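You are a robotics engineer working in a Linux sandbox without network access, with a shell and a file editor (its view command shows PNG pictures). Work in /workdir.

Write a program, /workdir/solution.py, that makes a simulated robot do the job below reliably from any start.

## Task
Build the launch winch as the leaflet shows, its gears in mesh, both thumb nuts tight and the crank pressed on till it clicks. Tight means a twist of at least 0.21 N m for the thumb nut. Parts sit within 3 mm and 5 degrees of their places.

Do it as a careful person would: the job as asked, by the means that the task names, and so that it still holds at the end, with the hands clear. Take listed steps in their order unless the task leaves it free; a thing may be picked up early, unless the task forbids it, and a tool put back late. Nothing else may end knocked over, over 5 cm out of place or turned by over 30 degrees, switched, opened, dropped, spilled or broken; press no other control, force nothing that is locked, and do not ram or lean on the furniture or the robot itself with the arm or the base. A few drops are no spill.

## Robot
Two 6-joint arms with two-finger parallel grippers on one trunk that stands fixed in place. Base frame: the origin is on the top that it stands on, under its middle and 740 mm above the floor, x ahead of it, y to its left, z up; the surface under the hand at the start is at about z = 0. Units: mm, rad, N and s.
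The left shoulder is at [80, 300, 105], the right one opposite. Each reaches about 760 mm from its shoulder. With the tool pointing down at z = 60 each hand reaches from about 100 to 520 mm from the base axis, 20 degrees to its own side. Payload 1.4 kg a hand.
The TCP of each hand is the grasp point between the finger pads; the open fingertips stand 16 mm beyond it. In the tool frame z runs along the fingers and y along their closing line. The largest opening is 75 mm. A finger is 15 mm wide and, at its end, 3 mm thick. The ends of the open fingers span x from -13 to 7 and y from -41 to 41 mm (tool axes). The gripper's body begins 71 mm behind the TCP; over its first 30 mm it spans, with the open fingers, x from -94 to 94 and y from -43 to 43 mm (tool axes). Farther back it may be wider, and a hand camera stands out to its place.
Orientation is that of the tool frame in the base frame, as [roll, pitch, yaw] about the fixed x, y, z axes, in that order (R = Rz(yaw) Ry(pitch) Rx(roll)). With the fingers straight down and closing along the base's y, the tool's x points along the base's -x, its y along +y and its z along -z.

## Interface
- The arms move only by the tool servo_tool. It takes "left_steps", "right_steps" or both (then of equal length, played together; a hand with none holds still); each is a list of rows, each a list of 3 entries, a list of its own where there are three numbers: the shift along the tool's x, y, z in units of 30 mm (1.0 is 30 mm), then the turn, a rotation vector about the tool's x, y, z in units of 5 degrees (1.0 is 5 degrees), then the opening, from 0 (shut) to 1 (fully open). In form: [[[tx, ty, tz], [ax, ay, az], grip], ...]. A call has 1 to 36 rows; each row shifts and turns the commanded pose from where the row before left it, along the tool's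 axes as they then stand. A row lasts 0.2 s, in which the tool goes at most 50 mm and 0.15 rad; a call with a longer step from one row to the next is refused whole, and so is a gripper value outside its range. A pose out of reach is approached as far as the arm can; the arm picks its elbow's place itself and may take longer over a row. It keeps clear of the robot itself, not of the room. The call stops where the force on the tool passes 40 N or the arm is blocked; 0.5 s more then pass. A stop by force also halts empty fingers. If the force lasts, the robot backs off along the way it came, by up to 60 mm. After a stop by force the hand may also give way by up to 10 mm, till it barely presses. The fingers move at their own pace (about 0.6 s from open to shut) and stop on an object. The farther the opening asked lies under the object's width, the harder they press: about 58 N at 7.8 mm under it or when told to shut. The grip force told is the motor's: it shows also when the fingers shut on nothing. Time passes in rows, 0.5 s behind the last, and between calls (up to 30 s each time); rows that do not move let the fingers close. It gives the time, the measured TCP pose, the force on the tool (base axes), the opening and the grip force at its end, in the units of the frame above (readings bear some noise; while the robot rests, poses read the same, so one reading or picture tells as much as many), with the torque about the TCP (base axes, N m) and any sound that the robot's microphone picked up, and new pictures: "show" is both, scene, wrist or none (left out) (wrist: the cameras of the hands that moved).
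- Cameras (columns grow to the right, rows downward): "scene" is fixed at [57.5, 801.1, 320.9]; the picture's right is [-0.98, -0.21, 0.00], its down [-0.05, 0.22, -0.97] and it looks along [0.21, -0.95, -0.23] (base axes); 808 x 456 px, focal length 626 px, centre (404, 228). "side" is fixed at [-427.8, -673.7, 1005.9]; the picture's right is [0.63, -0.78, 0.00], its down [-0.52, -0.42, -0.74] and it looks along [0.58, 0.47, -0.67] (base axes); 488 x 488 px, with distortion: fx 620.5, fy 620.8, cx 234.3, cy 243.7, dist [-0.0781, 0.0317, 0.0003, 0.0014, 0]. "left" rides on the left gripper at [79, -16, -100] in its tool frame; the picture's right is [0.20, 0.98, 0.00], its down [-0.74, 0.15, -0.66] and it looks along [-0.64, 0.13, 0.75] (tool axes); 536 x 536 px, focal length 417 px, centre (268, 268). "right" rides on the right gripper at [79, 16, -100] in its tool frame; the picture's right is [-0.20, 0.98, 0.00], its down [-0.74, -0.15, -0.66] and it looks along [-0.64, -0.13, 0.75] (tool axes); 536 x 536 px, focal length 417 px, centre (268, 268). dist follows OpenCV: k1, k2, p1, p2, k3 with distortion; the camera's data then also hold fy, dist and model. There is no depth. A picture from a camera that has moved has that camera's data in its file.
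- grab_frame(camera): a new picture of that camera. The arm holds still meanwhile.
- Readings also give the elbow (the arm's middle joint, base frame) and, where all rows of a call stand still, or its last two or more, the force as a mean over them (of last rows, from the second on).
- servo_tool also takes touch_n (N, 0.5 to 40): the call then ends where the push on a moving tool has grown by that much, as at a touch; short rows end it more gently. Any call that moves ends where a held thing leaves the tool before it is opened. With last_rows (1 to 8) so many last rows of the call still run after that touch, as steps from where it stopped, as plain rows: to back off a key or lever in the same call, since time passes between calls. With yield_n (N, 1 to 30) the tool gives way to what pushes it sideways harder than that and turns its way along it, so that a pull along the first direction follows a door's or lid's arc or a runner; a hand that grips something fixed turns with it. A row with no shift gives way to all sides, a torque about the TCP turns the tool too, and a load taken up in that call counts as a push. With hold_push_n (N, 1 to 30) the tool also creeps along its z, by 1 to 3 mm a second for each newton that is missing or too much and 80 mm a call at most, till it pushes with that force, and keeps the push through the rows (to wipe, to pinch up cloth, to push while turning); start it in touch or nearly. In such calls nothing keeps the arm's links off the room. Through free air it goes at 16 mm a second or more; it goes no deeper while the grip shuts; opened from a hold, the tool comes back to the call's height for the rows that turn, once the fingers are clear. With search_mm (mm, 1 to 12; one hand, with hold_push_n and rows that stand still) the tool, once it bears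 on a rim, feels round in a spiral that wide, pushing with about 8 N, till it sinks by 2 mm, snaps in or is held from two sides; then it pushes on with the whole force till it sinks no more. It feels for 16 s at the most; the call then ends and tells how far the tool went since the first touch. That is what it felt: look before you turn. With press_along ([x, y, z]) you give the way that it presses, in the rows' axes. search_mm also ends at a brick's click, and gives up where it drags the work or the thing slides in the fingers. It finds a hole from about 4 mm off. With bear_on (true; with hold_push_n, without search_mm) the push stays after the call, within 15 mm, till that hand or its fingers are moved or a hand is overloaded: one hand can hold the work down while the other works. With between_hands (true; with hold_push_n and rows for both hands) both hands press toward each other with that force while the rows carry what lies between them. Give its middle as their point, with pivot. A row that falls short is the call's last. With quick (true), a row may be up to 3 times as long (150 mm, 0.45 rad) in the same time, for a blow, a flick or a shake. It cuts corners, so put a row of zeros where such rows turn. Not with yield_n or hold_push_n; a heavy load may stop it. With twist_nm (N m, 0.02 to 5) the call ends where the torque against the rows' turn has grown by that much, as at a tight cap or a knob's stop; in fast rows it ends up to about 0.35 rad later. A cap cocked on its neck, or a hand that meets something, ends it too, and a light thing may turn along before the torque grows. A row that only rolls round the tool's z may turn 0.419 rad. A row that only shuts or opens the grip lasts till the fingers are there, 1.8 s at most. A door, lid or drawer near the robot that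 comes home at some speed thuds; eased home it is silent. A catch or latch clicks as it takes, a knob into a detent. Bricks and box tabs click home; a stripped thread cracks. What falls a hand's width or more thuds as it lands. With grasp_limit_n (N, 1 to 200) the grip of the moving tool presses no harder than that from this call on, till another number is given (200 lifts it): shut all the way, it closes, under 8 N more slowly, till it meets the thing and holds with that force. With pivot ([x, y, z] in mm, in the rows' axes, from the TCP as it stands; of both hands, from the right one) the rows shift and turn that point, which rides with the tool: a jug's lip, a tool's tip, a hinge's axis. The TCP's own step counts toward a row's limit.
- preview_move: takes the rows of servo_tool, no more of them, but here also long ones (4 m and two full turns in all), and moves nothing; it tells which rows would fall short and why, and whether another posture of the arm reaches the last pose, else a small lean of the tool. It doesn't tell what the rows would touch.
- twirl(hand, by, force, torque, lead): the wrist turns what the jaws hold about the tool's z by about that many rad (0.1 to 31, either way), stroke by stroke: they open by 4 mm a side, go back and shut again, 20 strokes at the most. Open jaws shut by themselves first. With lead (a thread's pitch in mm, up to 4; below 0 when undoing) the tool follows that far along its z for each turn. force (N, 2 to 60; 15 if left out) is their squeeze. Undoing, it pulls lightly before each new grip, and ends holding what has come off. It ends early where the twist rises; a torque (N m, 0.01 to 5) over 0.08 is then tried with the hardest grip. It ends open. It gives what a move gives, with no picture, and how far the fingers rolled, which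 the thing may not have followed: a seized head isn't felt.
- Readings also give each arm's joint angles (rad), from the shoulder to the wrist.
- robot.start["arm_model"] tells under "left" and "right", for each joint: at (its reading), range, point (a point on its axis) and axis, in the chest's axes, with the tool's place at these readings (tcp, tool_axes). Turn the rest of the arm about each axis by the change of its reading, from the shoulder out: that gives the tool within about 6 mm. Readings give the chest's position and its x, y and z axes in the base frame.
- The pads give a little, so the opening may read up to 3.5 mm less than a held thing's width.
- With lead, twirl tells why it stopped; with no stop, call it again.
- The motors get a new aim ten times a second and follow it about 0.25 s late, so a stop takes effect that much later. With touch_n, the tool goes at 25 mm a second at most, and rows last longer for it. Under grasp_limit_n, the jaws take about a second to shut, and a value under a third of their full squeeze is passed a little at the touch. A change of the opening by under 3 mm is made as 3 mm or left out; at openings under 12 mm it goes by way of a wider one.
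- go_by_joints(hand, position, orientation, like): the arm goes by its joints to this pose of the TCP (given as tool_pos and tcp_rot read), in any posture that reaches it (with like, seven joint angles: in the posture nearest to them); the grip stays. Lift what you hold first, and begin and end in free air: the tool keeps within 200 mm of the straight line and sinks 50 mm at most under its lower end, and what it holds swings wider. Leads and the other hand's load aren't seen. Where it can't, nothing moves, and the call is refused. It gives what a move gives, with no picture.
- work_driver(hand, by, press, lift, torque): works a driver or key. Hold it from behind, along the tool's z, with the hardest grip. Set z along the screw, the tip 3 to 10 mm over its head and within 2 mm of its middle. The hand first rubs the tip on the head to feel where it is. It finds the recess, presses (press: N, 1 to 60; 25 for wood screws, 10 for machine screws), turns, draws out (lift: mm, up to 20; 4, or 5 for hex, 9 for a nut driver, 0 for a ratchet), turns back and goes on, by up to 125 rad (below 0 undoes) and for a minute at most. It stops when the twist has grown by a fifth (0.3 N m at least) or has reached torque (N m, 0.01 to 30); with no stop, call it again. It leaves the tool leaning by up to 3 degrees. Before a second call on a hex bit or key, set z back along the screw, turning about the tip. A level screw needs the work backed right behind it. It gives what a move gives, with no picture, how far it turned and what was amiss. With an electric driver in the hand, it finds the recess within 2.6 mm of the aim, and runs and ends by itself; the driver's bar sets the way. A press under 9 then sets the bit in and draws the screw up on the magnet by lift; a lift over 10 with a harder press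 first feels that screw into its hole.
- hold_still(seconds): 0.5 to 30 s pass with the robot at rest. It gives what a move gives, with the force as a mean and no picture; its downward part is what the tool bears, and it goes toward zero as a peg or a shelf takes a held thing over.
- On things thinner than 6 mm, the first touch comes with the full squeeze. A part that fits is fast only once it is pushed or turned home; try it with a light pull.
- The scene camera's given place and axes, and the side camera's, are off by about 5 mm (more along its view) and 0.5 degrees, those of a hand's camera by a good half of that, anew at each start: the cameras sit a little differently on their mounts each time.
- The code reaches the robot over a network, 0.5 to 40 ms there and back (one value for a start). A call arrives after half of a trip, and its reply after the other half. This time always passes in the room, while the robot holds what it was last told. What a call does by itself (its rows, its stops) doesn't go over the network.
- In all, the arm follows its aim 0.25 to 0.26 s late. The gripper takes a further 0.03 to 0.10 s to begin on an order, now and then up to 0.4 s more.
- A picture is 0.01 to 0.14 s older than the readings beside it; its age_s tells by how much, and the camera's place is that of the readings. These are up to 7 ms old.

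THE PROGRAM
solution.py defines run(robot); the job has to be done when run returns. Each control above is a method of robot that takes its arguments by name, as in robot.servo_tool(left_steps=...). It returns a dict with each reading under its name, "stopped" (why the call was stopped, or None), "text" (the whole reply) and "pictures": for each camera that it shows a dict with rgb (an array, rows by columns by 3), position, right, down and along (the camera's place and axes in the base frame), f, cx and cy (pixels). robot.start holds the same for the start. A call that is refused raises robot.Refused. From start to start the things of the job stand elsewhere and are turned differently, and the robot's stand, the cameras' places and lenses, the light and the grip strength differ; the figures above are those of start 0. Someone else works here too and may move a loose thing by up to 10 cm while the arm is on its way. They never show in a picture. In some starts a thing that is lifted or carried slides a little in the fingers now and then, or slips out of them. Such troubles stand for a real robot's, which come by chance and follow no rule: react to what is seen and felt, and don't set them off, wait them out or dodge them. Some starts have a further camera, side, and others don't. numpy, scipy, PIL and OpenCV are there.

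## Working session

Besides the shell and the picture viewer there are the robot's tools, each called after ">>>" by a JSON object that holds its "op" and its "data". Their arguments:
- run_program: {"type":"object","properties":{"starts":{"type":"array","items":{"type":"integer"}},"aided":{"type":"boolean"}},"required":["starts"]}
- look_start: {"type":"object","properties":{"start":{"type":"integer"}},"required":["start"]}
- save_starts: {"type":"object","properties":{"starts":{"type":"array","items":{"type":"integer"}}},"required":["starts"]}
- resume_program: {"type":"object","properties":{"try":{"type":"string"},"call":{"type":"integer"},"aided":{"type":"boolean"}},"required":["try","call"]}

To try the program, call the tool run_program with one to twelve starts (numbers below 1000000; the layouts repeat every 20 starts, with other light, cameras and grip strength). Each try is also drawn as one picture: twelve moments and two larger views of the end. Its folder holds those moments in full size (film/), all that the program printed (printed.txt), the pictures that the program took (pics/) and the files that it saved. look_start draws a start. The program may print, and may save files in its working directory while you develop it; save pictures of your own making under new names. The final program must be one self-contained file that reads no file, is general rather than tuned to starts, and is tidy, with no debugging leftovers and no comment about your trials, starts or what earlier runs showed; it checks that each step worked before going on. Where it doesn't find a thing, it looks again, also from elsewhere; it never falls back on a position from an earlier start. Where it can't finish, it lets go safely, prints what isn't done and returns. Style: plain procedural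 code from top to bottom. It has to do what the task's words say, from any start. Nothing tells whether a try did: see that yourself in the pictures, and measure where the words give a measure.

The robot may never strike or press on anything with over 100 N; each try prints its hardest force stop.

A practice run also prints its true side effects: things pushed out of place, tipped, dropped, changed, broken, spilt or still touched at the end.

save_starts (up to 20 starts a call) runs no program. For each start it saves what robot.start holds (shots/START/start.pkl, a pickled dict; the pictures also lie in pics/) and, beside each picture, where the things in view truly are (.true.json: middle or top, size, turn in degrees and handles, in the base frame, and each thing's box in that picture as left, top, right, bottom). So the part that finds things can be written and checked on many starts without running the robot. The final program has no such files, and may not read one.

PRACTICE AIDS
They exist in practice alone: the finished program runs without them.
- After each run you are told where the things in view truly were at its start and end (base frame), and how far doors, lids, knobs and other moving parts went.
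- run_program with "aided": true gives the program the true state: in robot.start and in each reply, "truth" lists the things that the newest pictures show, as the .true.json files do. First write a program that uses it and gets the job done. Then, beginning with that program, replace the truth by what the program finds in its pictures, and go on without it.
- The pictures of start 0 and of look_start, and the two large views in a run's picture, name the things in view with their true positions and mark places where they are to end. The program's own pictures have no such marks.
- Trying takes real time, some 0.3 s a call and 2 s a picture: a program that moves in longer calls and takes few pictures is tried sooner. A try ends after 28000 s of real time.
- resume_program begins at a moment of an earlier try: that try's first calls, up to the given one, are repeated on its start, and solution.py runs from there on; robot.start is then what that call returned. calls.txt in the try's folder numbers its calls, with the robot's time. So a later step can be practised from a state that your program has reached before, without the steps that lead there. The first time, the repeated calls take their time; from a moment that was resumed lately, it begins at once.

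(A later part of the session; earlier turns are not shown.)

```bash
cd /workdir; sed -n 1,330p src/g_parts.py
```

```text
# ---------------------------------------------------------------- finding the parts

# The parts that a blob of each colour may belong to, and the blob's least and greatest area in square mm.
BLOBS = {'orange': (('bridge',), 900, 9000), 'blue': (('blue gear',), 400, 4500),
         'green': (('green gear',), 400, 4500), 'red': (('drum', 'crank'), 50, 4500),
         'yellow': (('nut', 'pinion'), 150, 2600), 'white': (('short spacer', 'tall spacer'), 50, 750)}
COLOUR = {kind: colour for colour, (kinds, _, _) in BLOBS.items() for kind in kinds}
# The tilts, in degrees, at which a part may lie other than upright.
TILTS = {'pinion': (98,), 'short spacer': (90, 30), 'tall spacer': (90, 30), 'bridge': (90,),
         'blue gear': (15, 121, 180), 'green gear': (15, 128, 180), 'drum': (15, 120, 180), 'nut': (18, 48, 90, 180)}
# The crank's pitch and roll on either side, upright and nosed over; and on its back.
CRANK_RESTS = (((12, 92), (12, -92), (0, 0), (33.5, 0)), ((-40, 180),))
SURE, FAIR, LIKELY = 0.82, 0.72, 0.58
# The share of a part's edges that are black on black.
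FAINT = {'crank': 0.12}
NEAR = 240.0


def balance_white(view):
    """Takes the mat's colour in a registered picture as this camera's grey."""
    spots = carry(board_pose(), at_height(grid(1, 0.04) * (BOARD_HALF - 12) + BOARD_MIDDLE, BOARD_TOP))
    pixels = project(view, view.camera, spots)
    pixels = pixels[in_sight(view, pixels) & (distance_to('frame', board_pose(), spots) > 25)]
    if len(pixels) > 80:
        tones = np.log(sample(view.rgb, pixels[None])[0] + 8)
        dull = np.ptp(tones, axis=1) < np.percentile(np.ptp(tones, axis=1), 20) + 0.2
        view.arm.grey = np.median(tones[dull], axis=0)


def paints(view):
    """Which pixels have each of the parts' colours, and each pixel's hue from red (0) to yellow (1)."""
    red, green, blue = np.moveaxis(np.float32(np.log(view.rgb + 8) - view.arm.grey), 2, 0)
    warm, lime = red - green, green - blue
    hue = -np.expm1(-lime) / np.maximum(np.exp(warm) - np.exp(-lime), 0.01)
    light = cv2.morphologyEx(blue, cv2.MORPH_TOPHAT, np.ones((33, 33), np.uint8))
    sheen = (warm > 0.15) & (red > 0.1) & (hue > 0.2) & (hue < np.minimum(0.3 + warm / 2, 0.53))
    masks = dict(blue=(warm < -0.3) & (lime < -0.35), green=(warm < -0.35) & (lime > 0.18),
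                 red=(warm > 0.65) & (lime < 0.4), orange=(warm > 0.42) & (lime > 0.55) | sheen,
                 yellow=(hue > 0.53) & (warm > -0.1) & (lime > 0.68),
                 white=(light > 0.25) & (blue > 0) & (np.abs(warm) < 0.13) & (np.abs(lime) < 0.2),
                 grey=(np.abs(warm) < 0.25) & (np.abs(lime) < 0.3),
                 black=(green < -0.7) & (np.abs(warm) < 0.3) & (np.abs(lime) < 0.35))
    return {colour: mask & ~view.mask for colour, mask in masks.items()}, np.clip(hue, -0.2, 1)


def paint_hull(mask, view, T, corners, low, high):
    """Paints an upright prism with these corners into a mask, as far as it is in front of the camera."""
    points = carry(T, np.vstack([at_height(corners, low), at_height(corners, high)]))
    depths = carry(inverse(view.camera), points)[:, 2:] - 30
    if depths.max() > 0:
        ahead = depths[:, 0] > 0
        cuts = [(points[i] * depths[i - 1] - points[i - 1] * depths[i]) / (depths[i - 1] - depths[i])
                for i in np.flatnonzero(ahead != np.roll(ahead, 1))]
        fill(mask, hull(project(view, view.camera, np.vstack([points[ahead], *cuts]))))


def silhouette(view, kind, T):
    mask = np.zeros(view.size, np.uint8)
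    for p in solids(kind):
        paint_hull(mask, view, T, outline(p)[::2], p.low, p.high)
    return mask > 0


def grown(mask, by):
    return cv2.dilate(np.uint8(mask), np.ones((2 * by + 1, 2 * by + 1), np.uint8)) > 0


def covered_by(view, things):
    return np.any([view.mask] + [grown(silhouette(view, kind, T), 2) for kind, T in things if kind != 'frame'], axis=0)


def robot_mask(view):
    """Where the trunk, the arms' feet and the other arm are in a picture."""
    balls = [(*point, 60) for point in np.linspace((0, 0, 10), (-150, 0, 450), 12)]
    for arm in world.arms.values():
        tool, links, _ = chain(arm, joints_now(arm))
        corners = [links[0] * [1, 1, 0], *links[1:3 if arm is view.arm else None]]
        balls += [(*(corners[0] + (x, y, 0)), 28) for x in (-18, 18) for y in range(-90, 91, 30)]
        balls += [(*point, 48) for a, b in zip(corners, corners[1:]) for point in np.linspace(a, b, 8)]
        if arm is not view.arm:
            balls += [(*carry(tool, ball[:3]), ball[3] + 12) for ball in moving_balls(arm, opening_of(arm))[::3]]
    mask = np.zeros(view.size, np.uint8)
    for *point, radius in balls:
        depth = carry(inverse(view.camera), point)[2]
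        if depth > 1.5 * radius:
            cv2.circle(mask, np.int32(project(view, view.camera, point)).tolist(), int(radius * view.focal / depth), 1, -1)
    return mask > 0


def colour_match(view, kind, T, hidden):
    """The share of a part that has its colour, less the share of its surroundings that has it."""
    if kind not in COLOUR:
        return 1.0
    shape, paint = silhouette(view, kind, T), view.paints[COLOUR[kind]]
    halo = grown(shape, 5) & ~grown(shape, 2)
    if kind == 'crank':
        paint = paint | view.paints['black'] & shape
    inside, outside = ((paint & area & ~hidden).sum() / max((area & ~hidden).sum(), 20) for area in (shape, halo))
    if COLOUR[kind] == 'white':
        points = carry(T, skin(kind))
        top = 0.8 * points[points[:, 2] > points[:, 2].max() - 3] + 0.2 * carry(T, middle_of(kind))
        top[:, 2] += 0.1 * np.ptp(points[:, 2])
        inside = sample(np.float32(paint), project(view, view.camera, top)[None]).mean()
    if kind == 'bridge':
        inside -= wrong_rings(view, T, hidden)
    return inside - 2 * outside


def wrong_rings(view, T, hidden):
    """How ill the hues along the bridge's sides suit a pose: only its top has rings, a yellow one and a red one."""
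    top, along = carry(inverse(T), view.camera[:3, 3])[2] > 4, np.arange(-105, 106, 3)
    spots = carry(T, [[(x, y, 8 * top) for y in along] for x in (-9.4, 9.4)])
    pixels, hidden = project(view, view.camera, spots), hidden | view.paints['blue'] | view.paints['green']
    shown = in_sight(view, pixels) & (sample(np.float32(hidden), pixels) < 0.5)
    hues, apart = sample(view.hue, pixels), np.abs(along[:, None] - HOLES[::3])
    usual = [np.median(hues[shown & (np.abs(along - y) < 25)]) if seen else 0 for y, seen in zip(along, shown.any(0))]
    wrong = np.abs(np.clip((hues - usual) / 0.18, -1, 1) - top * (apart < 4) @ [1, -1])
    telling = shown.any(0) & ~(top & (np.abs(apart - 7.5) < 3).any(1))
    worst = np.sort(np.where(shown, wrong, 2).min(0) * telling)[-2]
    return 1.5 * np.clip(worst - 0.45, 0, 0.55) + 0.6 * (not top and not shown[:, apart.min(1) < 2].any())


def middle_of(kind):
    return np.array([0, 0, max(p.high for p in solids(kind)) / 2])


def place_of(part):
    return carry(part.pose, middle_of(part.kind))


def is_level(T):
    return abs(T[2, 2]) > np.cos(4 * DEG)


def bearers(things):
    """The broad solids that stand level and so may bear a part, each with its pose."""
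    return [(p, T) for kind, T in [('mat', board_pose()), *things] if T[2, 2] > np.cos(4 * DEG)
            for p in solids(kind) if p.radius + p.half.max() > 14.5]


def landings(view, kind, T, others):
    """The poses along the line of sight at which a part rests on the table or on top of something, the highest first."""
    ray, points = unit(carry(T, middle_of(kind)) - view.camera[:3, 3]), carry(T, skin(kind))
    fall, broad = max(-ray[2], 0.05), bearers(others)
    slides = [(points[:, 2].min() - board_pose()[2, 3] - 0.4) / fall]
    for p, at in broad:
        ways = (points[:, 2] - at[2, 3] - p.high - 0.6) / fall
        meets = (side_distance(p, carry(inverse(at), points + ways[:, None] * ray)) < 1.5) & (ways < slides[0])
        if meets.any():
            slides.append(ways[meets].min())
    slides = np.sort(slides)
    free = np.diff(slides, prepend=-np.inf) > 4
    for p, at in broad:
        local = carry(inverse(at), points + slides[:, None, None] * ray)
        free &= ~((side_distance(p, local) < -2) & (local[..., 2] > p.low - 1) & (local[..., 2] < p.high - 2)).any(1)
    return [shifted(T, slide * ray) for slide in (slides[free] if free.any() else slides[:1])]


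def laid(view, kind, T, others):
    """The nearest pose along the line of sight at which a part rests on something."""
    return min(landings(view, kind, T, others), key=lambda landing: abs(landing[2, 3] - T[2, 3]))


def rests(kind, lot):
    """The ways in which a part may lie: lot 0 has the usual ones, lot 1 the rarer, lot 2 chance ones, as if it leant on something."""
    step = 15 if kind in ('crank', 'bridge', 'pinion') else 30
    headings = [spin(Z, yaw) for yaw in np.arange(0, 360, step) * DEG]
    if lot == 2 and kind == 'bridge':
        return [turn @ pose(turn=tilt) for turn in headings for tilt in world.chance.normal(0, (0.15, 0.4, 0), (30, 3))]
    if lot == 2:
        return [pose(turn=turn) for turn in Rotation.random(1500 if kind == 'crank' else 400, world.chance).as_rotvec()]
    if kind == 'crank':
        return [turn @ spin(Y, pitch * DEG) @ spin(X, roll * DEG) for turn in headings for pitch, roll in CRANK_RESTS[lot]]
    level = headings if kind == 'bridge' else headings[:1]
    return [turn @ spin(Y, tilt * DEG) for tilt in TILTS[kind] for turn in (headings if tilt < 180 else level)] if lot else level


def footprint(view, mask):
    """A mask's middle on the ground, and a complex number whose angle is twice its heading and whose size tells how slim it is."""
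    spots = on_level(view, np.argwhere(mask[::2, ::2])[:, ::-1] * 2, 20)
    middle = spots.mean(0)
    around = (spots - middle) @ [1, 1j, 0]
    return middle, (around ** 2).sum() / (np.abs(around) ** 2 + 1e-9).sum()


def in_line_with(view, T, blob, hidden):
    """The bridge's poses along its own length that cover a blob best: either way round and, once astray, either face up."""
    slid, middle = [T @ pose(along * Y) for along in range(-100, 101, 5)], pose(middle_of('bridge'))
    shapes = [silhouette(view, 'bridge', at) & ~hidden for at in slid]
    overlaps = [(shape & blob).sum() / (blob.sum() + 0.15 * (shape & ~view.paints['orange']).sum()) for shape in shapes]
    turns = [middle @ spin(axis, np.pi) @ inverse(middle) for axis in (0 * Z, Z, X, Y)[:2 + 2 * ('bridge' in world.astray)]]
    return [at @ turn for at, overlap in zip(slid, overlaps) if overlap > max(overlaps) - 0.05 for turn in turns]


def guesses_at(view, kind, turns, blob, others, hidden):
    """A part in the likeliest of these orientations, resting where its colour covers a blob."""
    pixel, (middle, slimness), starts, guesses = np.argwhere(blob).mean(0)[::-1], footprint(view, blob), [], []
    all_painted = kind != 'crank' and COLOUR[kind] != 'white'
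    for turn in turns:
        anchor = np.array([KNOB, 0, 29]) if kind == 'crank' else middle_of(kind) * (1 if all_painted or not is_level(turn) else 1.8)
        spot = on_level(view, pixel, BOARD_TOP + carry(turn, anchor)[2] - carry(turn, skin(kind))[:, 2].min())
        starts += landings(view, kind, pose(spot) @ turn @ pose(-anchor), others)
    for T in starts:
        overlap = colour_match(view, kind, T, hidden) if kind == 'crank' else 0.0
        for _ in range(3 * all_painted):
            shape = silhouette(view, kind, T) & ~hidden
            overlap = (shape & blob).sum() / (shape | blob).sum()
            if overlap < 0.15:
                break
            at, slim = footprint(view, shape)
            swing = np.angle(slimness / slim) / 2 * (abs(slimness) > 0.7 and (kind == 'bridge' or not is_level(T)))
            T = laid(view, kind, shifted(turned_about(T, at, np.clip(swing, -0.1, 0.1) * Z), middle - at), others)
        guesses.append((overlap, T))
    guesses.sort(key=lambda guess: -guess[0])
    poses = [T for _, T in guesses[:6 if all_painted else 20 if kind == 'crank' else None]]
    return in_line_with(view, poses[0], blob, hidden) if kind == 'bridge' and poses else poses


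def in_own_axes(T, spread):
    """The covariance, in a pose's own axes, for shifts and turns of this spread along the base's."""
    R = np.kron(np.eye(2), T[:3, :3])
    return R.T @ np.diag(np.square(spread)) @ R


def teeth_of(kind):
    return [p.teeth for p in SHAPES[kind] if p.teeth]


def matched(view, kind, poses, others, reach):
    """These poses, each shifted to where its edges show best; the best first."""
    trials = []
    for T in poses:
        points, ways = visible_edges(view, view.camera, kind, T, others)
        if len(points) > 12:
            score, moved = best_shift(view, inverse(view.camera) @ T, points, ways, reach, max(1.0, reach / 6))
            trials.append((score, shifted(T, carry(view.camera @ moved, middle_of(kind)) - carry(T, middle_of(kind)))))
    return [T for _, T in sorted(trials, key=lambda trial: -trial[0])]


def fit_part(view, kind, T, doubt, others, centre=None):
    """Fits a part's edges, trying each way that its teeth may stand. Gives its pose and the share of edges found."""
    def sights(at):
        return [(view, view.camera, *visible_edges(view, view.camera, kind, at, others))]

    teeth = teeth_of(kind)
    rounds = [np.arange(-2, 3) / 5 / teeth[0], np.arange(-3, 4) / 28][:len(teeth)] if teeth else [np.zeros(1)]
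    centre, found = T if centre is None else centre, 0.0
    for turns, reach, reaches in zip(rounds, (2, 0), ((4, 3, 2, 2), (2, 2))):
        for start in matched(view, kind, [T @ spin(Z, 2 * np.pi * turn) for turn in turns], others, reach)[:1]:
            turn = spin(Z, offset(centre, start)[5] if teeth else 0)
            R = np.kron(np.eye(2), turn[:3, :3])
            centre, doubt = centre @ turn, R.T @ doubt @ R
            T, _, found = fit_edges(sights, start, doubt, reaches, centre)
    return T, found


def share_shown(view, kind, T, others):
    """How much of a part is in the picture and not hidden."""
    points = carry(T, skin(kind))
    shown = in_sight(view, project(view, view.camera, points))
    for other, at in others:
        shown &= ~hidden_by(other, at, view.camera[:3, 3], points + 1.5 * Z, 0.5)
    return shown.mean()


def steady(kind, T, others):
    """Whether a part's weight lies over the points where it touches something."""
    points = carry(T, skin(kind))
    gaps = np.min([points[:, 2] - ground_at(points)] + [distance_to(other, at, points) for other, at in others], axis=0)
    feet = points[gaps < max(gaps.min(), 0) + 3.5, :2]
    return cv2.pointPolygonTest(hull(feet), tuple(points[:, :2].mean(0)), True) > -5


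def mottling(view, T, hidden):
    """How sharply the tone changes across a nut's top: that is plain, unless the nut lies collar up."""
    pixels = project(view, view.camera, [carry(T, at_height(outline(ring(radius, 0)), 13.6)) for radius in range(6, 12)])
    shown = (in_sight(view, pixels) & (sample(np.float32(hidden), pixels) < 0.5)).all(0)
    steps = np.abs(np.diff(np.log(sample(view.rgb, pixels).sum(2) + 24), axis=0)).max(0)
    return steps[shown].sum() / max(shown.sum(), 20)


def oddness(view, kind, T, others, hidden):
    """What speaks against a fitted part: a wrong colour or face, little of it in sight, no support, something in its place."""
    lying = laid(view, kind, T, others)
    core = 0.7 * carry(T, skin(kind)) + 0.3 * carry(T, middle_of(kind))
    built = [('frame', board_pose())] + [(part.kind, part.pose) for part in world.parts if part.fixed]
    return (0.8 * max(0.65 - colour_match(view, kind, T, hidden), 0)
            + 0.7 * max((0.3 if kind == 'bridge' else 0.6) - share_shown(view, kind, T, others), 0)
            + 0.02 * min(abs(T[2, 3] - lying[2, 3]), 6) + 0.04 * (T[2, 2] < np.cos(4 * DEG)) + 0.12 * (not steady(kind, lying, others))
            + 0.3 * any(distance_to(other, at, core).min() < -3 for other, at in built)
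            + (np.clip(2 * mottling(view, T, hidden) - 0.38, 0, 0.35) if kind == 'nut' and T[2, 2] > 0.8 else 0))


def fit_lying(view, kind, poses, others, hidden, reach):
    """The best of these guesses for a part on the ground, fitted: its merit, kind and pose."""
    fits, (height, lean) = [(0.0, kind, None)], (1.5, 0.3 * DEG) if view.registered else (3.5, 1.0 * DEG)
    starts, propped = matched(view, kind, poses, others, reach), kind == 'bridge' and kind in world.astray
    if propped:
        starts = [T for up in (1, -1) for T in [start for start in starts if up * start[2, 2] > 0][:3]]
    for T in starts[:3 + 3 * propped]:
        for rank, tilt in enumerate((lean, 4 * DEG, 4 * DEG)[:1 + 2 * propped] if is_level(T) else (2 * DEG, 8 * DEG, 8 * DEG)):
            flat = is_level(T) and not (propped and rank)
            lying = laid(view, kind, aligned(T, np.sign(T[2, 2]) * Z) if flat else T, others)
            T, found = fit_part(view, kind, lying, in_own_axes(lying, (4, 4, height, tilt, tilt, 8 * DEG)), others)
            if found > 0.4:
                fits.append((found + FAINT.get(kind, 0) - oddness(view, kind, T, others, hidden) - 0.015 * rank, kind, T))
    return max(fits, key=lambda fit: fit[0])


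def fit_blob(view, kinds, blob, others, hidden):
    """The part that best explains a blob of colour: its merit, kind and pose."""
    pixel = np.argwhere(blob).mean(0)[::-1]
    distance = np.linalg.norm(on_level(view, pixel, 20) - view.camera[:3, 3])
    known = [part for part in world.parts + [new_part('bridge', board_pose() @ pose(BRIDGE_REST))]
             if not part.fixed and (silhouette(view, part.kind, part.pose) & blob).any()]
    cut = (grown(blob, 2) & view.mask).any() or blob[[0, -1]].any() or blob[:, [0, -1]].any()
    thorough = 'bridge' in world.astray if kinds[0] == 'bridge' else not cut or distance < NEAR
    fits = []
    for lot in (None, 0, 1, 2)[:2 + thorough + (distance < NEAR and not world.astray.isdisjoint(kinds))]:
        for kind in kinds:
            poses = ([part.pose for part in known if part.kind == kind] if lot is None
                     else guesses_at(view, kind, rests(kind, lot), blob, others, hidden))
            fits.append(fit_lying(view, kind, poses, others, hidden, 6 * view.focal / distance))
        best = max(fits, key=lambda fit: fit[0])
        mistakable = lot is None and COLOUR[kinds[0]] == 'white' or not lot and best[1] == 'nut' and 'nut' in world.astray
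        if best[0] > (FAIR if lot == 1 else SURE if thorough or best[1] == 'bridge' else LIKELY) and not mistakable:
            break
    return best
```

```bash
cd /workdir; sed -n 331,600p src/g_parts.py; cat src/h_search.py
```

```text
def within_bounds(view, spot, distance, margin):
    """Whether a spot is near enough to the camera, and not on the leaflet, on an arm's foot or beyond the board's surroundings."""
    return (np.linalg.norm(spot - view.camera[:3, 3]) < distance and room_in_bounds(pose(spot)[None], np.zeros((1, 4)))[0] > margin
            and all(np.linalg.norm((spot - arm.points[0])[:2]) > 60 for arm in world.arms.values()))


def blobs_of(view, colour, least, most, taken):
    """The blobs of a colour that are of this size, near enough, and not explained yet."""
    paint = cv2.morphologyEx(np.uint8(view.paints[colour]), cv2.MORPH_CLOSE, np.ones((3, 3), np.uint8))
    _, labels, stats, pixels = cv2.connectedComponentsWithStats(paint)
    for label in np.argsort(-stats[1:, cv2.CC_STAT_AREA]) + 1:
        spot = on_level(view, pixels[label], 20)
        away, size = spot - view.camera[:3, 3], stats[label, cv2.CC_STAT_AREA]
        area = size * ((away @ view.camera[:3, 2]) / view.focal) ** 2 * (unit(away) @ view.camera[:3, 2])
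        if size > 40 and least < area < most and within_bounds(view, spot, 450, -12) and taken[labels == label].mean() < 0.6:
            yield labels == label, area


def new_part(kind, T, merit=LIKELY, view=0, distance=500.0):
    """A loose part, with how well, in which picture and from how far it was seen."""
    return SimpleNamespace(kind=kind, pose=T, fixed=False, step=None, merit=merit, view=view, distance=distance)


def note_part(view, merit, kind, T):
    """Enters a find in the list of parts, unless it was seen better before."""
    find = new_part(kind, T, merit, view.number, np.linalg.norm(carry(T, middle_of(kind)) - view.camera[:3, 3]))
    same = [part for part in world.parts if not part.fixed and COLOUR.get(part.kind) == COLOUR.get(kind)
            and np.linalg.norm(place_of(part) - place_of(find)) < (60 if kind == 'bridge' else 18)]
    if not same:
        world.parts.append(find)
    elif find.distance < NEAR or find.merit - find.distance / 1000 > same[0].merit - same[0].distance / 1000:
        vars(same[0]).update(vars(find))
    else:
        same[0].view = view.number


def loose_parts(kind):
    return [part for part in world.parts if part.kind == kind and not part.fixed]


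def forget(part):
    world.parts = [other for other in world.parts if other is not part]


def gone_astray(kind, spot):
    """Notes that a part may now lie anyhow, somewhere near this spot."""
    world.astray.add(kind)
    world.missed = spot


def plainly_shown(view, part):
    """Whether a part's place is in the picture, near, and not hidden."""
    share = share_shown(view, part.kind, part.pose, things_in(view, but=part))
    return share > (0.4 if part.kind == 'bridge' else 0.8) and np.linalg.norm(place_of(part) - view.camera[:3, 3]) < 330


def see_parts(view):
    """Brings the list of loose parts up to date with a picture."""
    taken = robot_mask(view)
    for colour, (kinds, least, most) in BLOBS.items():
        loose = [part for part in world.parts if not part.fixed and part.kind in kinds]
        others = [(kind, T) for kind, T in things_in(view) if not any(T is part.pose for part in loose)]
        hidden = covered_by(view, others) | frame_marks(view)
        explained = taken | hidden
        for blob, area in blobs_of(view, colour, least, most, explained):
            fitting = [kind for kind in kinds if colour != 'red' or (kind == 'drum') == (area > 450)]
            merit, kind, T = fit_blob(view, fitting, blob, others, hidden)
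            if merit > LIKELY:
                note_part(view, merit, kind, T)
                explained |= grown(silhouette(view, kind, T), 3)
            else:
                view.puzzles.append((fitting, on_level(view, np.argwhere(blob).mean(0)[::-1], 20)))
        for part in loose:
            if part.view != view.number and plainly_shown(view, part):
                nearer = np.linalg.norm(place_of(part) - view.camera[:3, 3]) < part.distance
                if colour_match(view, part.kind, part.pose, hidden) < 0.15 or nearer and part.merit < 0.7:
                    forget(part)
    if 'crank' in world.astray and not loose_parts('crank'):
        view.puzzles += [(['crank'], on_level(view, np.argwhere(blob).mean(0)[::-1], 20))
                         for blob, _ in blobs_of(view, 'black', 300, 1100, taken | covered_by(view, things_in(view)) | frame_marks(view))]


def frame_marks(view):
    """Where the frame's rings, posts and label are in a picture."""
    mask = np.zeros(view.size, np.uint8)
    marks = [prism(15, PLATE_TOP, PLATE_TOP, (0, y)) for y in HOLES[::3]] + [prism(9, PLATE_TOP, STUD_TOP, (0, y)) for y in POSTS]
    for p in marks + [prism(0.5, BOARD_TOP + 3, PLATE_TOP - 2, (-36, 0), (0, 55))]:
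        paint_hull(mask, view, board_pose(), outline(p), p.low, p.high)
    return mask > 0


def stands_at(view, kind, T, others, play=0.6):
    """Fits a part that should stand at this pose, held at its foot. Gives its pose and its merit."""
    T, found = fit_part(view, kind, T, np.diag(np.r_[play, play, 1.5, 2 * DEG, 2 * DEG, 8 * DEG] ** 2), others)
    return T, found + FAINT.get(kind, 0) - 0.25 * np.clip(0.5 - colour_match(view, kind, T, covered_by(view, others)), 0, 0.5)


def check_place(view, part):
    """Whether a fitted part shows in its place; if so, its pose is updated."""
    T, merit = stands_at(view, part.kind, part.pose, things_in(view, but=part))
    good = merit > 0.55 and abs(T[2, 3] - part.pose[2, 3]) < (4.0 if part.kind in ('nut', 'crank') else 2.5)
    if good:
        part.pose, part.merit = T, merit
    return good


def see_axles(view):
    """Checks the holes of the rack for axles."""
    for at in RACK:
        T = board_pose() @ pose((*at, BOARD_TOP))
        there = [part for part in loose_parts('axle') if np.linalg.norm(place_of(part) - carry(T, middle_of('axle'))) < 8]
        part = there[0] if there else new_part('axle', T)
        distance = np.linalg.norm(place_of(part) - view.camera[:3, 3])
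        others = things_in(view, but=part)
        shown, every = visible_edges(view, view.camera, 'axle', T, others)[0], edges_of('axle', T, view.camera[:3, 3])[0]
        if distance < 300 and len(shown) > 0.4 * len(every):
            T, merit = stands_at(view, 'axle', T, others, 0.6 if view.registered else 2.0)
            if merit > 0.7:
                note_part(view, merit, 'axle', T)
            elif merit < 0.4 and view.registered:
                forget(part)


def in_rack(part):
    return is_level(part.pose) and min(np.linalg.norm(carry(inverse(board_pose()), place_of(part))[:2] - RACK, axis=1)) < 8


def grey_bars(view, free):
    """Where bars of an axle's size, streaked lengthwise, show on the ground: middles and headings, the clearest first."""
    middle = on_level(view, view.centre, 20)
    pixels = project(view, view.camera, middle + at_height(grid(250, 1), 0).reshape(501, 501, 3))
    free = sample(np.float32(free), pixels) * in_sight(view, pixels)
    level, finds = np.dstack([sample(view.tones.mean(2), pixels), free]), []
    for yaw in np.arange(0, 180, 6):
        turn = cv2.getRotationMatrix2D((250, 250), float(yaw), 1)
        tones, free = cv2.split(cv2.warpAffine(level, turn, (501, 501)))
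        free = cv2.erode(free, np.ones((3, 9)))
        across, along = (np.abs(cv2.blur(np.gradient(tones, axis=axis), (9, 1))) for axis in (0, 1))
        streaks = np.clip((across - 2 * along - 0.03) / 0.15, 0, 1) * free
        inner, outer = (cv2.blur(streaks, size) / np.maximum(cv2.blur(free, size), 0.6) for size in ((64, 11), (96, 27)))
        score = inner - 0.9 * outer
        for row, column in np.argwhere((score == cv2.dilate(score, np.ones((21, 41)))) & (score > 0.2)):
            x, y = cv2.invertAffineTransform(turn) @ (column, row, 1) - 250
            finds.append((score[row, column], middle + (x, y, 0), yaw * DEG))
    bars = []
    for _, spot, yaw in sorted(finds, key=lambda find: -find[0]):
        if all(np.linalg.norm(spot - other) > 25 for other, _ in bars) and within_bounds(view, spot, 380, 10):
            bars.append((spot, yaw))
    return bars


def board_lines(view):
    """Where the sides of the frame's plate, of the rack and of the board are in a picture."""
    mask, eye = np.zeros(view.size, np.uint8), carry(inverse(board_pose()), view.camera[:3, 3])
    for p in (PLATE, RACK_BAR, BOARD, BORDER):
        corners = outline(p)
        for a, b in zip(corners, np.roll(corners, -1, 0)):
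            facing = np.cross(np.r_[b - a, 0], Z)[:2] @ (eye[:2] - a) > 0
            stops = np.linspace(a, b, 2 + int(np.linalg.norm(b - a) / 40))
            for ends in zip(stops, stops[1:]):
                paint_hull(mask, view, board_pose(), ends, p.low if facing else p.high, p.high)
    return grown(mask, 3)


def rod_scores(view, middle, axis, across, hidden):
    """For shifts along and across an axle, how much its length is streaked alike, and what is beside and past it not."""
    pixels = project(view, view.camera, middle + np.arange(-80, 81, 2)[:, None, None] * axis + np.arange(-21, 22)[:, None] * across)
    shown = np.float32(cv2.erode(np.uint8(in_sight(view, pixels) & (sample(np.float32(hidden), pixels) < 0.5)), np.ones((1, 3))))
    slopes = np.gradient(sample(view.tones, pixels), axis=1) * shown[..., None]

    def stretch(values, first, last):
        return values[np.arange(25, 56) + np.arange(first, last + 1)[:, None]].mean(0)

    def band(values, width=13):
        return cv2.blur(np.float32(values), (width, 1))[:, 13:-13] * width + 1e-6

    def likeness(first, last, if_hidden):
        like = (stretch(slopes, first, last) * body).sum(2) + if_hidden * power * (1 - stretch(shown, first, last))
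        return np.clip(np.abs(band(like)) / band(power), 0, 1)

    share = stretch(shown, -15, 15) + 1e-3
    body = stretch(slopes, -15, 15) / share[..., None]
    power = (body ** 2).sum(2)
    ends = likeness(-16, -12, 0.7) - likeness(-24, -19, 0.3), likeness(12, 16, 0.7) - likeness(19, 24, 0.3)
    alike = band(power) / band(stretch(slopes ** 2, -15, 15).sum(2) / share)
    alone = band(power) / (band(power, 27) + 0.6)
    ridge = 1 - np.linalg.norm(band(body), axis=2) / band(np.sqrt(power))
    grey = band(stretch(sample(np.float32(view.paints['grey']), pixels), -15, 15), 7) / 7
    return (np.maximum(0.75 * np.min(ends, 0) + 0.25 * np.max(ends, 0), 0) * alike * alone
            * np.clip([ridge / 0.7, grey / 0.6, band(share) / 8, band(share) / 8], 0, 1).prod(0))


def likeliest_rod(view, T, hidden):
    """The best score for an axle near this pose, and its pose then."""
    middle, trials = carry(T, middle_of('axle')), []
    for swing in np.arange(-12, 13, 2) * DEG:
        at = turned_about(T, middle, swing * Z)
        across = unit(np.cross(at[:3, 2], middle - view.camera[:3, 3]))
        scores = rod_scores(view, middle, at[:3, 2], across, hidden)
        i, j = np.unravel_index(scores.argmax(), scores.shape)
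        trials.append((scores.max(), shifted(at, (2 * i - 30) * at[:3, 2] + (j - 8) * across)))
    return max(trials, key=lambda trial: trial[0])


def tilted_rods(view, T, others):
    """Poses in which an axle looks much as in this one, but leans on something."""
    ends, eye, poses = carry(T, [0 * Z, 70 * Z]), view.camera[:3, 3], []
    for tilt in (-24, -14, 14, 24):
        foot, head = eye + (ends - eye) * (1 + np.array([[1], [-1]]) * 35 * np.sin(tilt * DEG) / (eye[2] - ends[:, 2:]))
        at = aligned(shifted(T, (foot + head) / 2 - 35 * unit(head - foot) - ends[0]), unit(head - foot))
        poses += [rest for rest in landings(view, 'axle', at, others) if steady('axle', rest, others)]
    return poses


def standing_rods(view, hidden):
    """The poses at which the sides and the top of an axle that stands on its end show best."""
    eye = view.camera[:3, 3]
    spots = on_level(view, view.centre, 40) + at_height(grid(180, 1.5), 0).reshape(241, 241, 3)
    spots[..., 2] = ground_at(spots) + (PLATE_TOP - BOARD_TOP) * (side_distance(PLATE, carry(inverse(board_pose()), spots)) < -2)
    outward = unit((spots - eye) * [1, 1, 0])
    across, tones, free = np.cross(outward, Z), view.tones.mean(2), np.float32(view.paints['grey'] & ~hidden)

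    def step(height, way):
        inner, outer = (project(view, view.camera, spots + height * Z + radius * way) for radius in (4.2, 6.0))
        return (sample(tones, inner) - sample(tones, outer)) * sample(free, inner) * in_sight(view, outer)

    sides = [np.mean([np.clip(step(height, side * across), -1, 1) for height in range(8, 69, 10)], axis=0) for side in (1, -1)]
    top = np.mean([np.clip(step(69, np.cos(a) * outward + np.sin(a) * across), -1, 1) for a in np.arange(-2, 3) * 0.5], axis=0)
    score = np.float32(np.abs([*sides, top]).prod(0))
    peaks = np.argwhere((score == cv2.dilate(score, np.ones((9, 9)))) & (score > 0.02))
    return [pose(spots[tuple(peak)]) for peak in sorted(peaks, key=lambda peak: -score[tuple(peak)])[:5]]


def see_stray_axles(view):
    """Looks for axles that lie or stand outside the rack."""
    strays = [part for part in loose_parts('axle') if not in_rack(part)]
    others = [(kind, T) for kind, T in things_in(view) if not any(T is part.pose for part in strays)]
    hidden = covered_by(view, others) | frame_marks(view) | robot_mask(view) | board_lines(view)
    for T in standing_rods(view, covered_by(view, others) | robot_mask(view)):
        T, merit = stands_at(view, 'axle', T, others, 1.5)
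        if merit > 0.72 and within_bounds(view, T[:3, 3], 330, 18) and distance_to('frame', board_pose(), carry(T, [30 * Z]))[0] > 4:
            note_part(view, merit, 'axle', T)
            hidden |= grown(silhouette(view, 'axle', T), 4)
    guesses = [(0.15, part.pose) for part in strays if part.view != view.number]
    for spot, yaw in grey_bars(view, view.paints['grey'] & ~hidden)[:12]:
        guesses.append((0, laid(view, 'axle', pose(spot) @ spin(Z, yaw) @ pose(-35 * X, 90 * DEG * Y), others)))
        if abs(wrapped(heading(spot - view.camera[:3, 3]) - yaw, np.pi)) < 10 * DEG:
            guesses += [(-0.1, T) for T in landings(view, 'axle', pose(spot - 35 * Z), others)]
    finds = [(bonus, *likeliest_rod(view, T, hidden)) for bonus, T in guesses]
    for bonus, score, T in sorted(finds, key=lambda find: -find[1] - min(find[0], 0)):
        shape, T = silhouette(view, 'axle', T), laid(view, 'axle', T, others)
        if score + bonus > 0.33 and within_bounds(view, carry(T, middle_of('axle')), 400, 18) and hidden[shape].mean() < 0.55:
            near = np.linalg.norm(T[:3, 3] - view.camera[:3, 3]) < NEAR + 35
            ways = [T] + (tilted_rods(view, T, others) if near and not is_level(T) else [])
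            merit, _, fitted = max((fit_lying(view, 'axle', [rest], others, hidden, 6) for rest in ways), key=lambda fit: fit[0])
            note_part(view, 0.4 + 0.6 * score, 'axle', fitted if merit > 0.55 else T)
            hidden |= grown(shape, 4)
    for part in strays:
        if part.view != view.number and plainly_shown(view, part) and np.linalg.norm(place_of(part) - view.camera[:3, 3]) < part.distance + 30:
            forget(part)
# ---------------------------------------------------------------- looking about

# How far the tool leans, how high over a point it is and how far short of it, for a close look.
CLOSE_LOOKS = ((4, 60, 25), (4, 90, 45), (20, 70, 30), (32, 80, 40), (-10, 90, 50), (10, 130, 80), (25, 130, 100))


def outlooks(arm):
    """High poses from which the hand's camera overlooks the table."""
    tools = []
    for swing in SIDE[arm.hand] * np.arange(-100, 41, 20) * DEG:
        for radius, height, lean in ((230, 180, 0), (260, 210, 15), (330, 145, 0), (370, 175, 15), (450, 140, 20)):
            spot = arm.points[0] * [1, 1, 0] + (radius * np.cos(swing), radius * np.sin(swing), height)
            tools += [pose(spot) @ tool_turn(swing, lean * DEG) @ spin(Z, roll * DEG) for roll in (-105, -70, -35, 0, 35, 70, 105)]
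    tools = np.array(tools)
    joints = readings_for(arm, tools)
    fitting = leeway(arm, joints) > JOINT_MARGIN
    return tools[fitting][free_room(arm, joints[fitting]) > 25]


def spots_in_sight(view, camera, spots):
    """Which of these spots the camera shows near enough, with room round them: a frame's, till that is found."""
    away, span = spots - camera[:3, 3], 18 if world.board_found else 85
    seen = (np.linalg.norm(away, axis=1) < 400) & (unit(away)[:, 2] < -0.45) & (away @ camera[:3, 2] > 50)
    for shift in ((18, span, 0), (18, -span, 0), (-18, span, 0), (-18, -span, 0), (0, 0, 40)):
        seen &= in_sight(view, project(view, camera, spots + shift))
    return seen


def best_outlook(spots, weights, arms):
    """The arm and the pose that show most of the weighted spots, for little travel."""
    options = []
    for arm in arms:
        now = tool_now(arm)
        for tool in outlooks(arm):
            camera = tool @ camera_mount(arm)
            nearness = 1.4 - np.linalg.norm(spots - camera[:3, 3], axis=1) / 500
            shown = (weights * nearness)[spots_in_sight(arm.lens, camera, spots)].sum()
            way = np.linalg.norm(tool[:3, 3] - now[:3, 3]) + 150 * np.linalg.norm(offset(now, tool)[3:]) + 300 * arm.parked
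            options.append((shown / (1 + way / 1500 + setback(arm, tool[None])[0]) * world.chance.uniform(0.85, 1), arm, tool))
    return max(options, key=lambda option: option[0])[1:]


def look_over(spots, weights, arms=None):
    """Takes the picture that shows most of the weighted spots, and lowers the weights of those it shows."""
    arm, tool = best_outlook(spots, weights, arms or world.arms.values())
    weights[spots_in_sight(arm.lens, tool @ camera_mount(arm), spots)] *= 0.08
    travel(arm, tool, FULL_OPENING)
    return look(arm)


def table_spots():
    """Spots on the table where a part may lie."""
    spots = at_height(grid(700, 20), 10)
    spots = spots[(spots[:, 0] > -30) & (spots[:, 0] < 560)]
    if world.board_found:
        spots = spots[room_in_bounds(np.array([pose(spot) for spot in spots]), np.zeros((1, 4))) > -10]
    return spots


def frame_hint(picture):
    """Roughly where the frame stands, going by the orange bridge beside it in the fixed camera's picture."""
    view = SimpleNamespace(focal=picture['f'], centre=np.array([picture['cx'], picture['cy']]))
    spots = np.dstack([*np.meshgrid(np.arange(200, 480, 4), np.arange(-500, 500, 4)), np.full((250, 70), 25)])
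    pixels = project(view, axes_pose([picture['right'], picture['down'], picture['along']], picture['position']), spots)
    red, green, blue = np.moveaxis(np.log(sample(np.float32(picture['rgb']), pixels) + 8), 2, 0)
    orange = (red - green > 0.55) & (green - blue > 0.5) & (np.abs(pixels - view.centre) < view.centre).all(-1)
    bar = cv2.GaussianBlur(np.float32(orange), (0, 0), sigmaX=3, sigmaY=22, borderType=cv2.BORDER_CONSTANT)
    return spots.reshape(-1, 3)[bar.argmax()] - BRIDGE_REST


def get_bearings():
    """Finds the board, and lets each camera see the frame well so that its arm's model is corrected."""
    spots = table_spots()
    weights = np.exp(-((spots[:, 0] - 280) / 130) ** 2 - (spots[:, 1] / 400) ** 2)
    weights += 30 * np.exp(-(np.linalg.norm(spots - frame_hint(world.robot.start['pictures']['scene']), axis=1) / 40) ** 2)
    for _ in range(24):
        if not world.board_found:
            look_over(spots, weights)
    if not world.board_found:
        raise Trouble('the frame is not to be found')
    if not loose_parts('bridge'):
        world.parts.append(new_part('bridge', board_pose() @ pose(BRIDGE_REST)))
    for arm in sorted(world.arms.values(), key=lambda arm: arm.parked):
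        marks = [(0, y, PLATE_TOP) for y in (*HOLES, *HOLES[::3], *POSTS)]
        weights, good = np.ones(len(marks)), 0
        for _ in range(6):
            if good < 2:
                good += look_over(carry(board_pose(), marks), weights, [arm]).registered
                weights += 0.1 * world.chance.random(len(marks))


def likely_spots():
    """The spots on the table, weighted by how near to the board they are."""
    spots = table_spots()
    margin = np.abs(carry(inverse(board_pose()), spots)[:, :2] - BOARD_MIDDLE) - BOARD_HALF
    return spots, np.exp(-(np.maximum(margin.max(1), 0) / 90) ** 2)


def survey():
    """Looks the board and its surroundings over, so that all that stands there is known."""
    spots, weights = likely_spots()
    for _ in range(10):
        if weights.mean() > 0.09:
            look_over(spots, weights)


def look_closely(point):
    """Takes a picture of a point from near by; gives None if no hand gets there."""
    options = []
    for arm in world.arms.values():
        tools = np.array([pose(point + up * Z) @ tool_turn(yaw, lean * DEG) @ pose(aside * X) for yaw in ANY_WAY
                          for lean, up, aside in CLOSE_LOOKS])
        joints = readings_for(arm, tools)
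        fitting = leeway(arm, joints) > JOINT_MARGIN
        for tool, room in zip(tools[fitting], free_room(arm, joints[fitting]) if fitting.any() else ()):
            eye = (tool @ camera_mount(arm))[:3, 3]
            hidden = any(hidden_by(kind, T, eye, point[None], 3.0)[0] for kind, T in obstacles() if np.linalg.norm(T[:3, 3] - point) > 30)
            if room > 18:
                cost = np.linalg.norm(eye - point) / 100 + hidden + 0.3 * arm.parked + setback(arm, tool[None])[0] + world.chance.uniform(0, 0.5)
                options.append((cost + 0.2 * np.linalg.norm(offset(tool_now(arm), tool)[3:]), arm, tool))
    if not options:
        return None
    _, arm, tool = min(options, key=lambda option: option[0])
    travel(arm, tool, FULL_OPENING)
    return look(arm)


def inspect(part):
    """Looks closely at a part that was seen from afar, and forgets it if it isn't there."""
    view = look_closely(place_of(part))
    if not view or view.number != part.view:
        forget(part)
    part.distance = min(part.distance, NEAR)


def tries_at(part):
    """How often the present step has gone for a part in this one's place."""
    return sum(np.linalg.norm(place_of(part) - spot) < 25 for spot in world.tried)


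def promise(part):
    return part.merit - 0.08 * tries_at(part)


def locate(kind, toward):
    """A loose part of this kind, the nearer to this point the better; looks about for one if none is known."""
    spots, weights = likely_spots()
    if world.missed is not None:
        weights += 12 * np.exp(-(np.linalg.norm((spots - world.missed)[:, :2], axis=1) / 90) ** 2)
    if kind == 'axle' and kind not in world.astray:
        weights += 8 * (np.linalg.norm(spots - carry(board_pose(), (*RACK[1], 0)), axis=1) < 60)
    for looks in range(30):
        strayed = kind == 'axle' and kind in world.astray and sum(part.kind == kind for part in world.parts) < 3
        likely = [part for part in loose_parts(kind) if part.merit > SURE or promise(part) > 0.45 - 0.04 * looks]
        if likely and not (strayed and looks < 5):
            part = max(likely, key=lambda part: promise(part) - part.distance / 1500 - np.linalg.norm(place_of(part) - toward) / 1000)
            world.tried.append(place_of(part))
            return part
        twins = [part for part in world.parts if not part.fixed and part.distance > NEAR and 'spacer' in part.kind]
        if twins and 'spacer' in kind:
            inspect(twins[0])
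            continue
        if looks > 2:
            world.astray.add(kind)
        weights += 0.02 * weights.max() * (looks % 10 == 9)
        puzzles = [spot for kinds, spot in look_over(spots, weights).puzzles if kind in kinds]
        if puzzles and kind in world.astray and all(promise(part) < 0.45 for part in loose_parts(kind)):
            look_closely(world.chance.choice(puzzles))
    raise Trouble(f'no {kind} is to be found')
```

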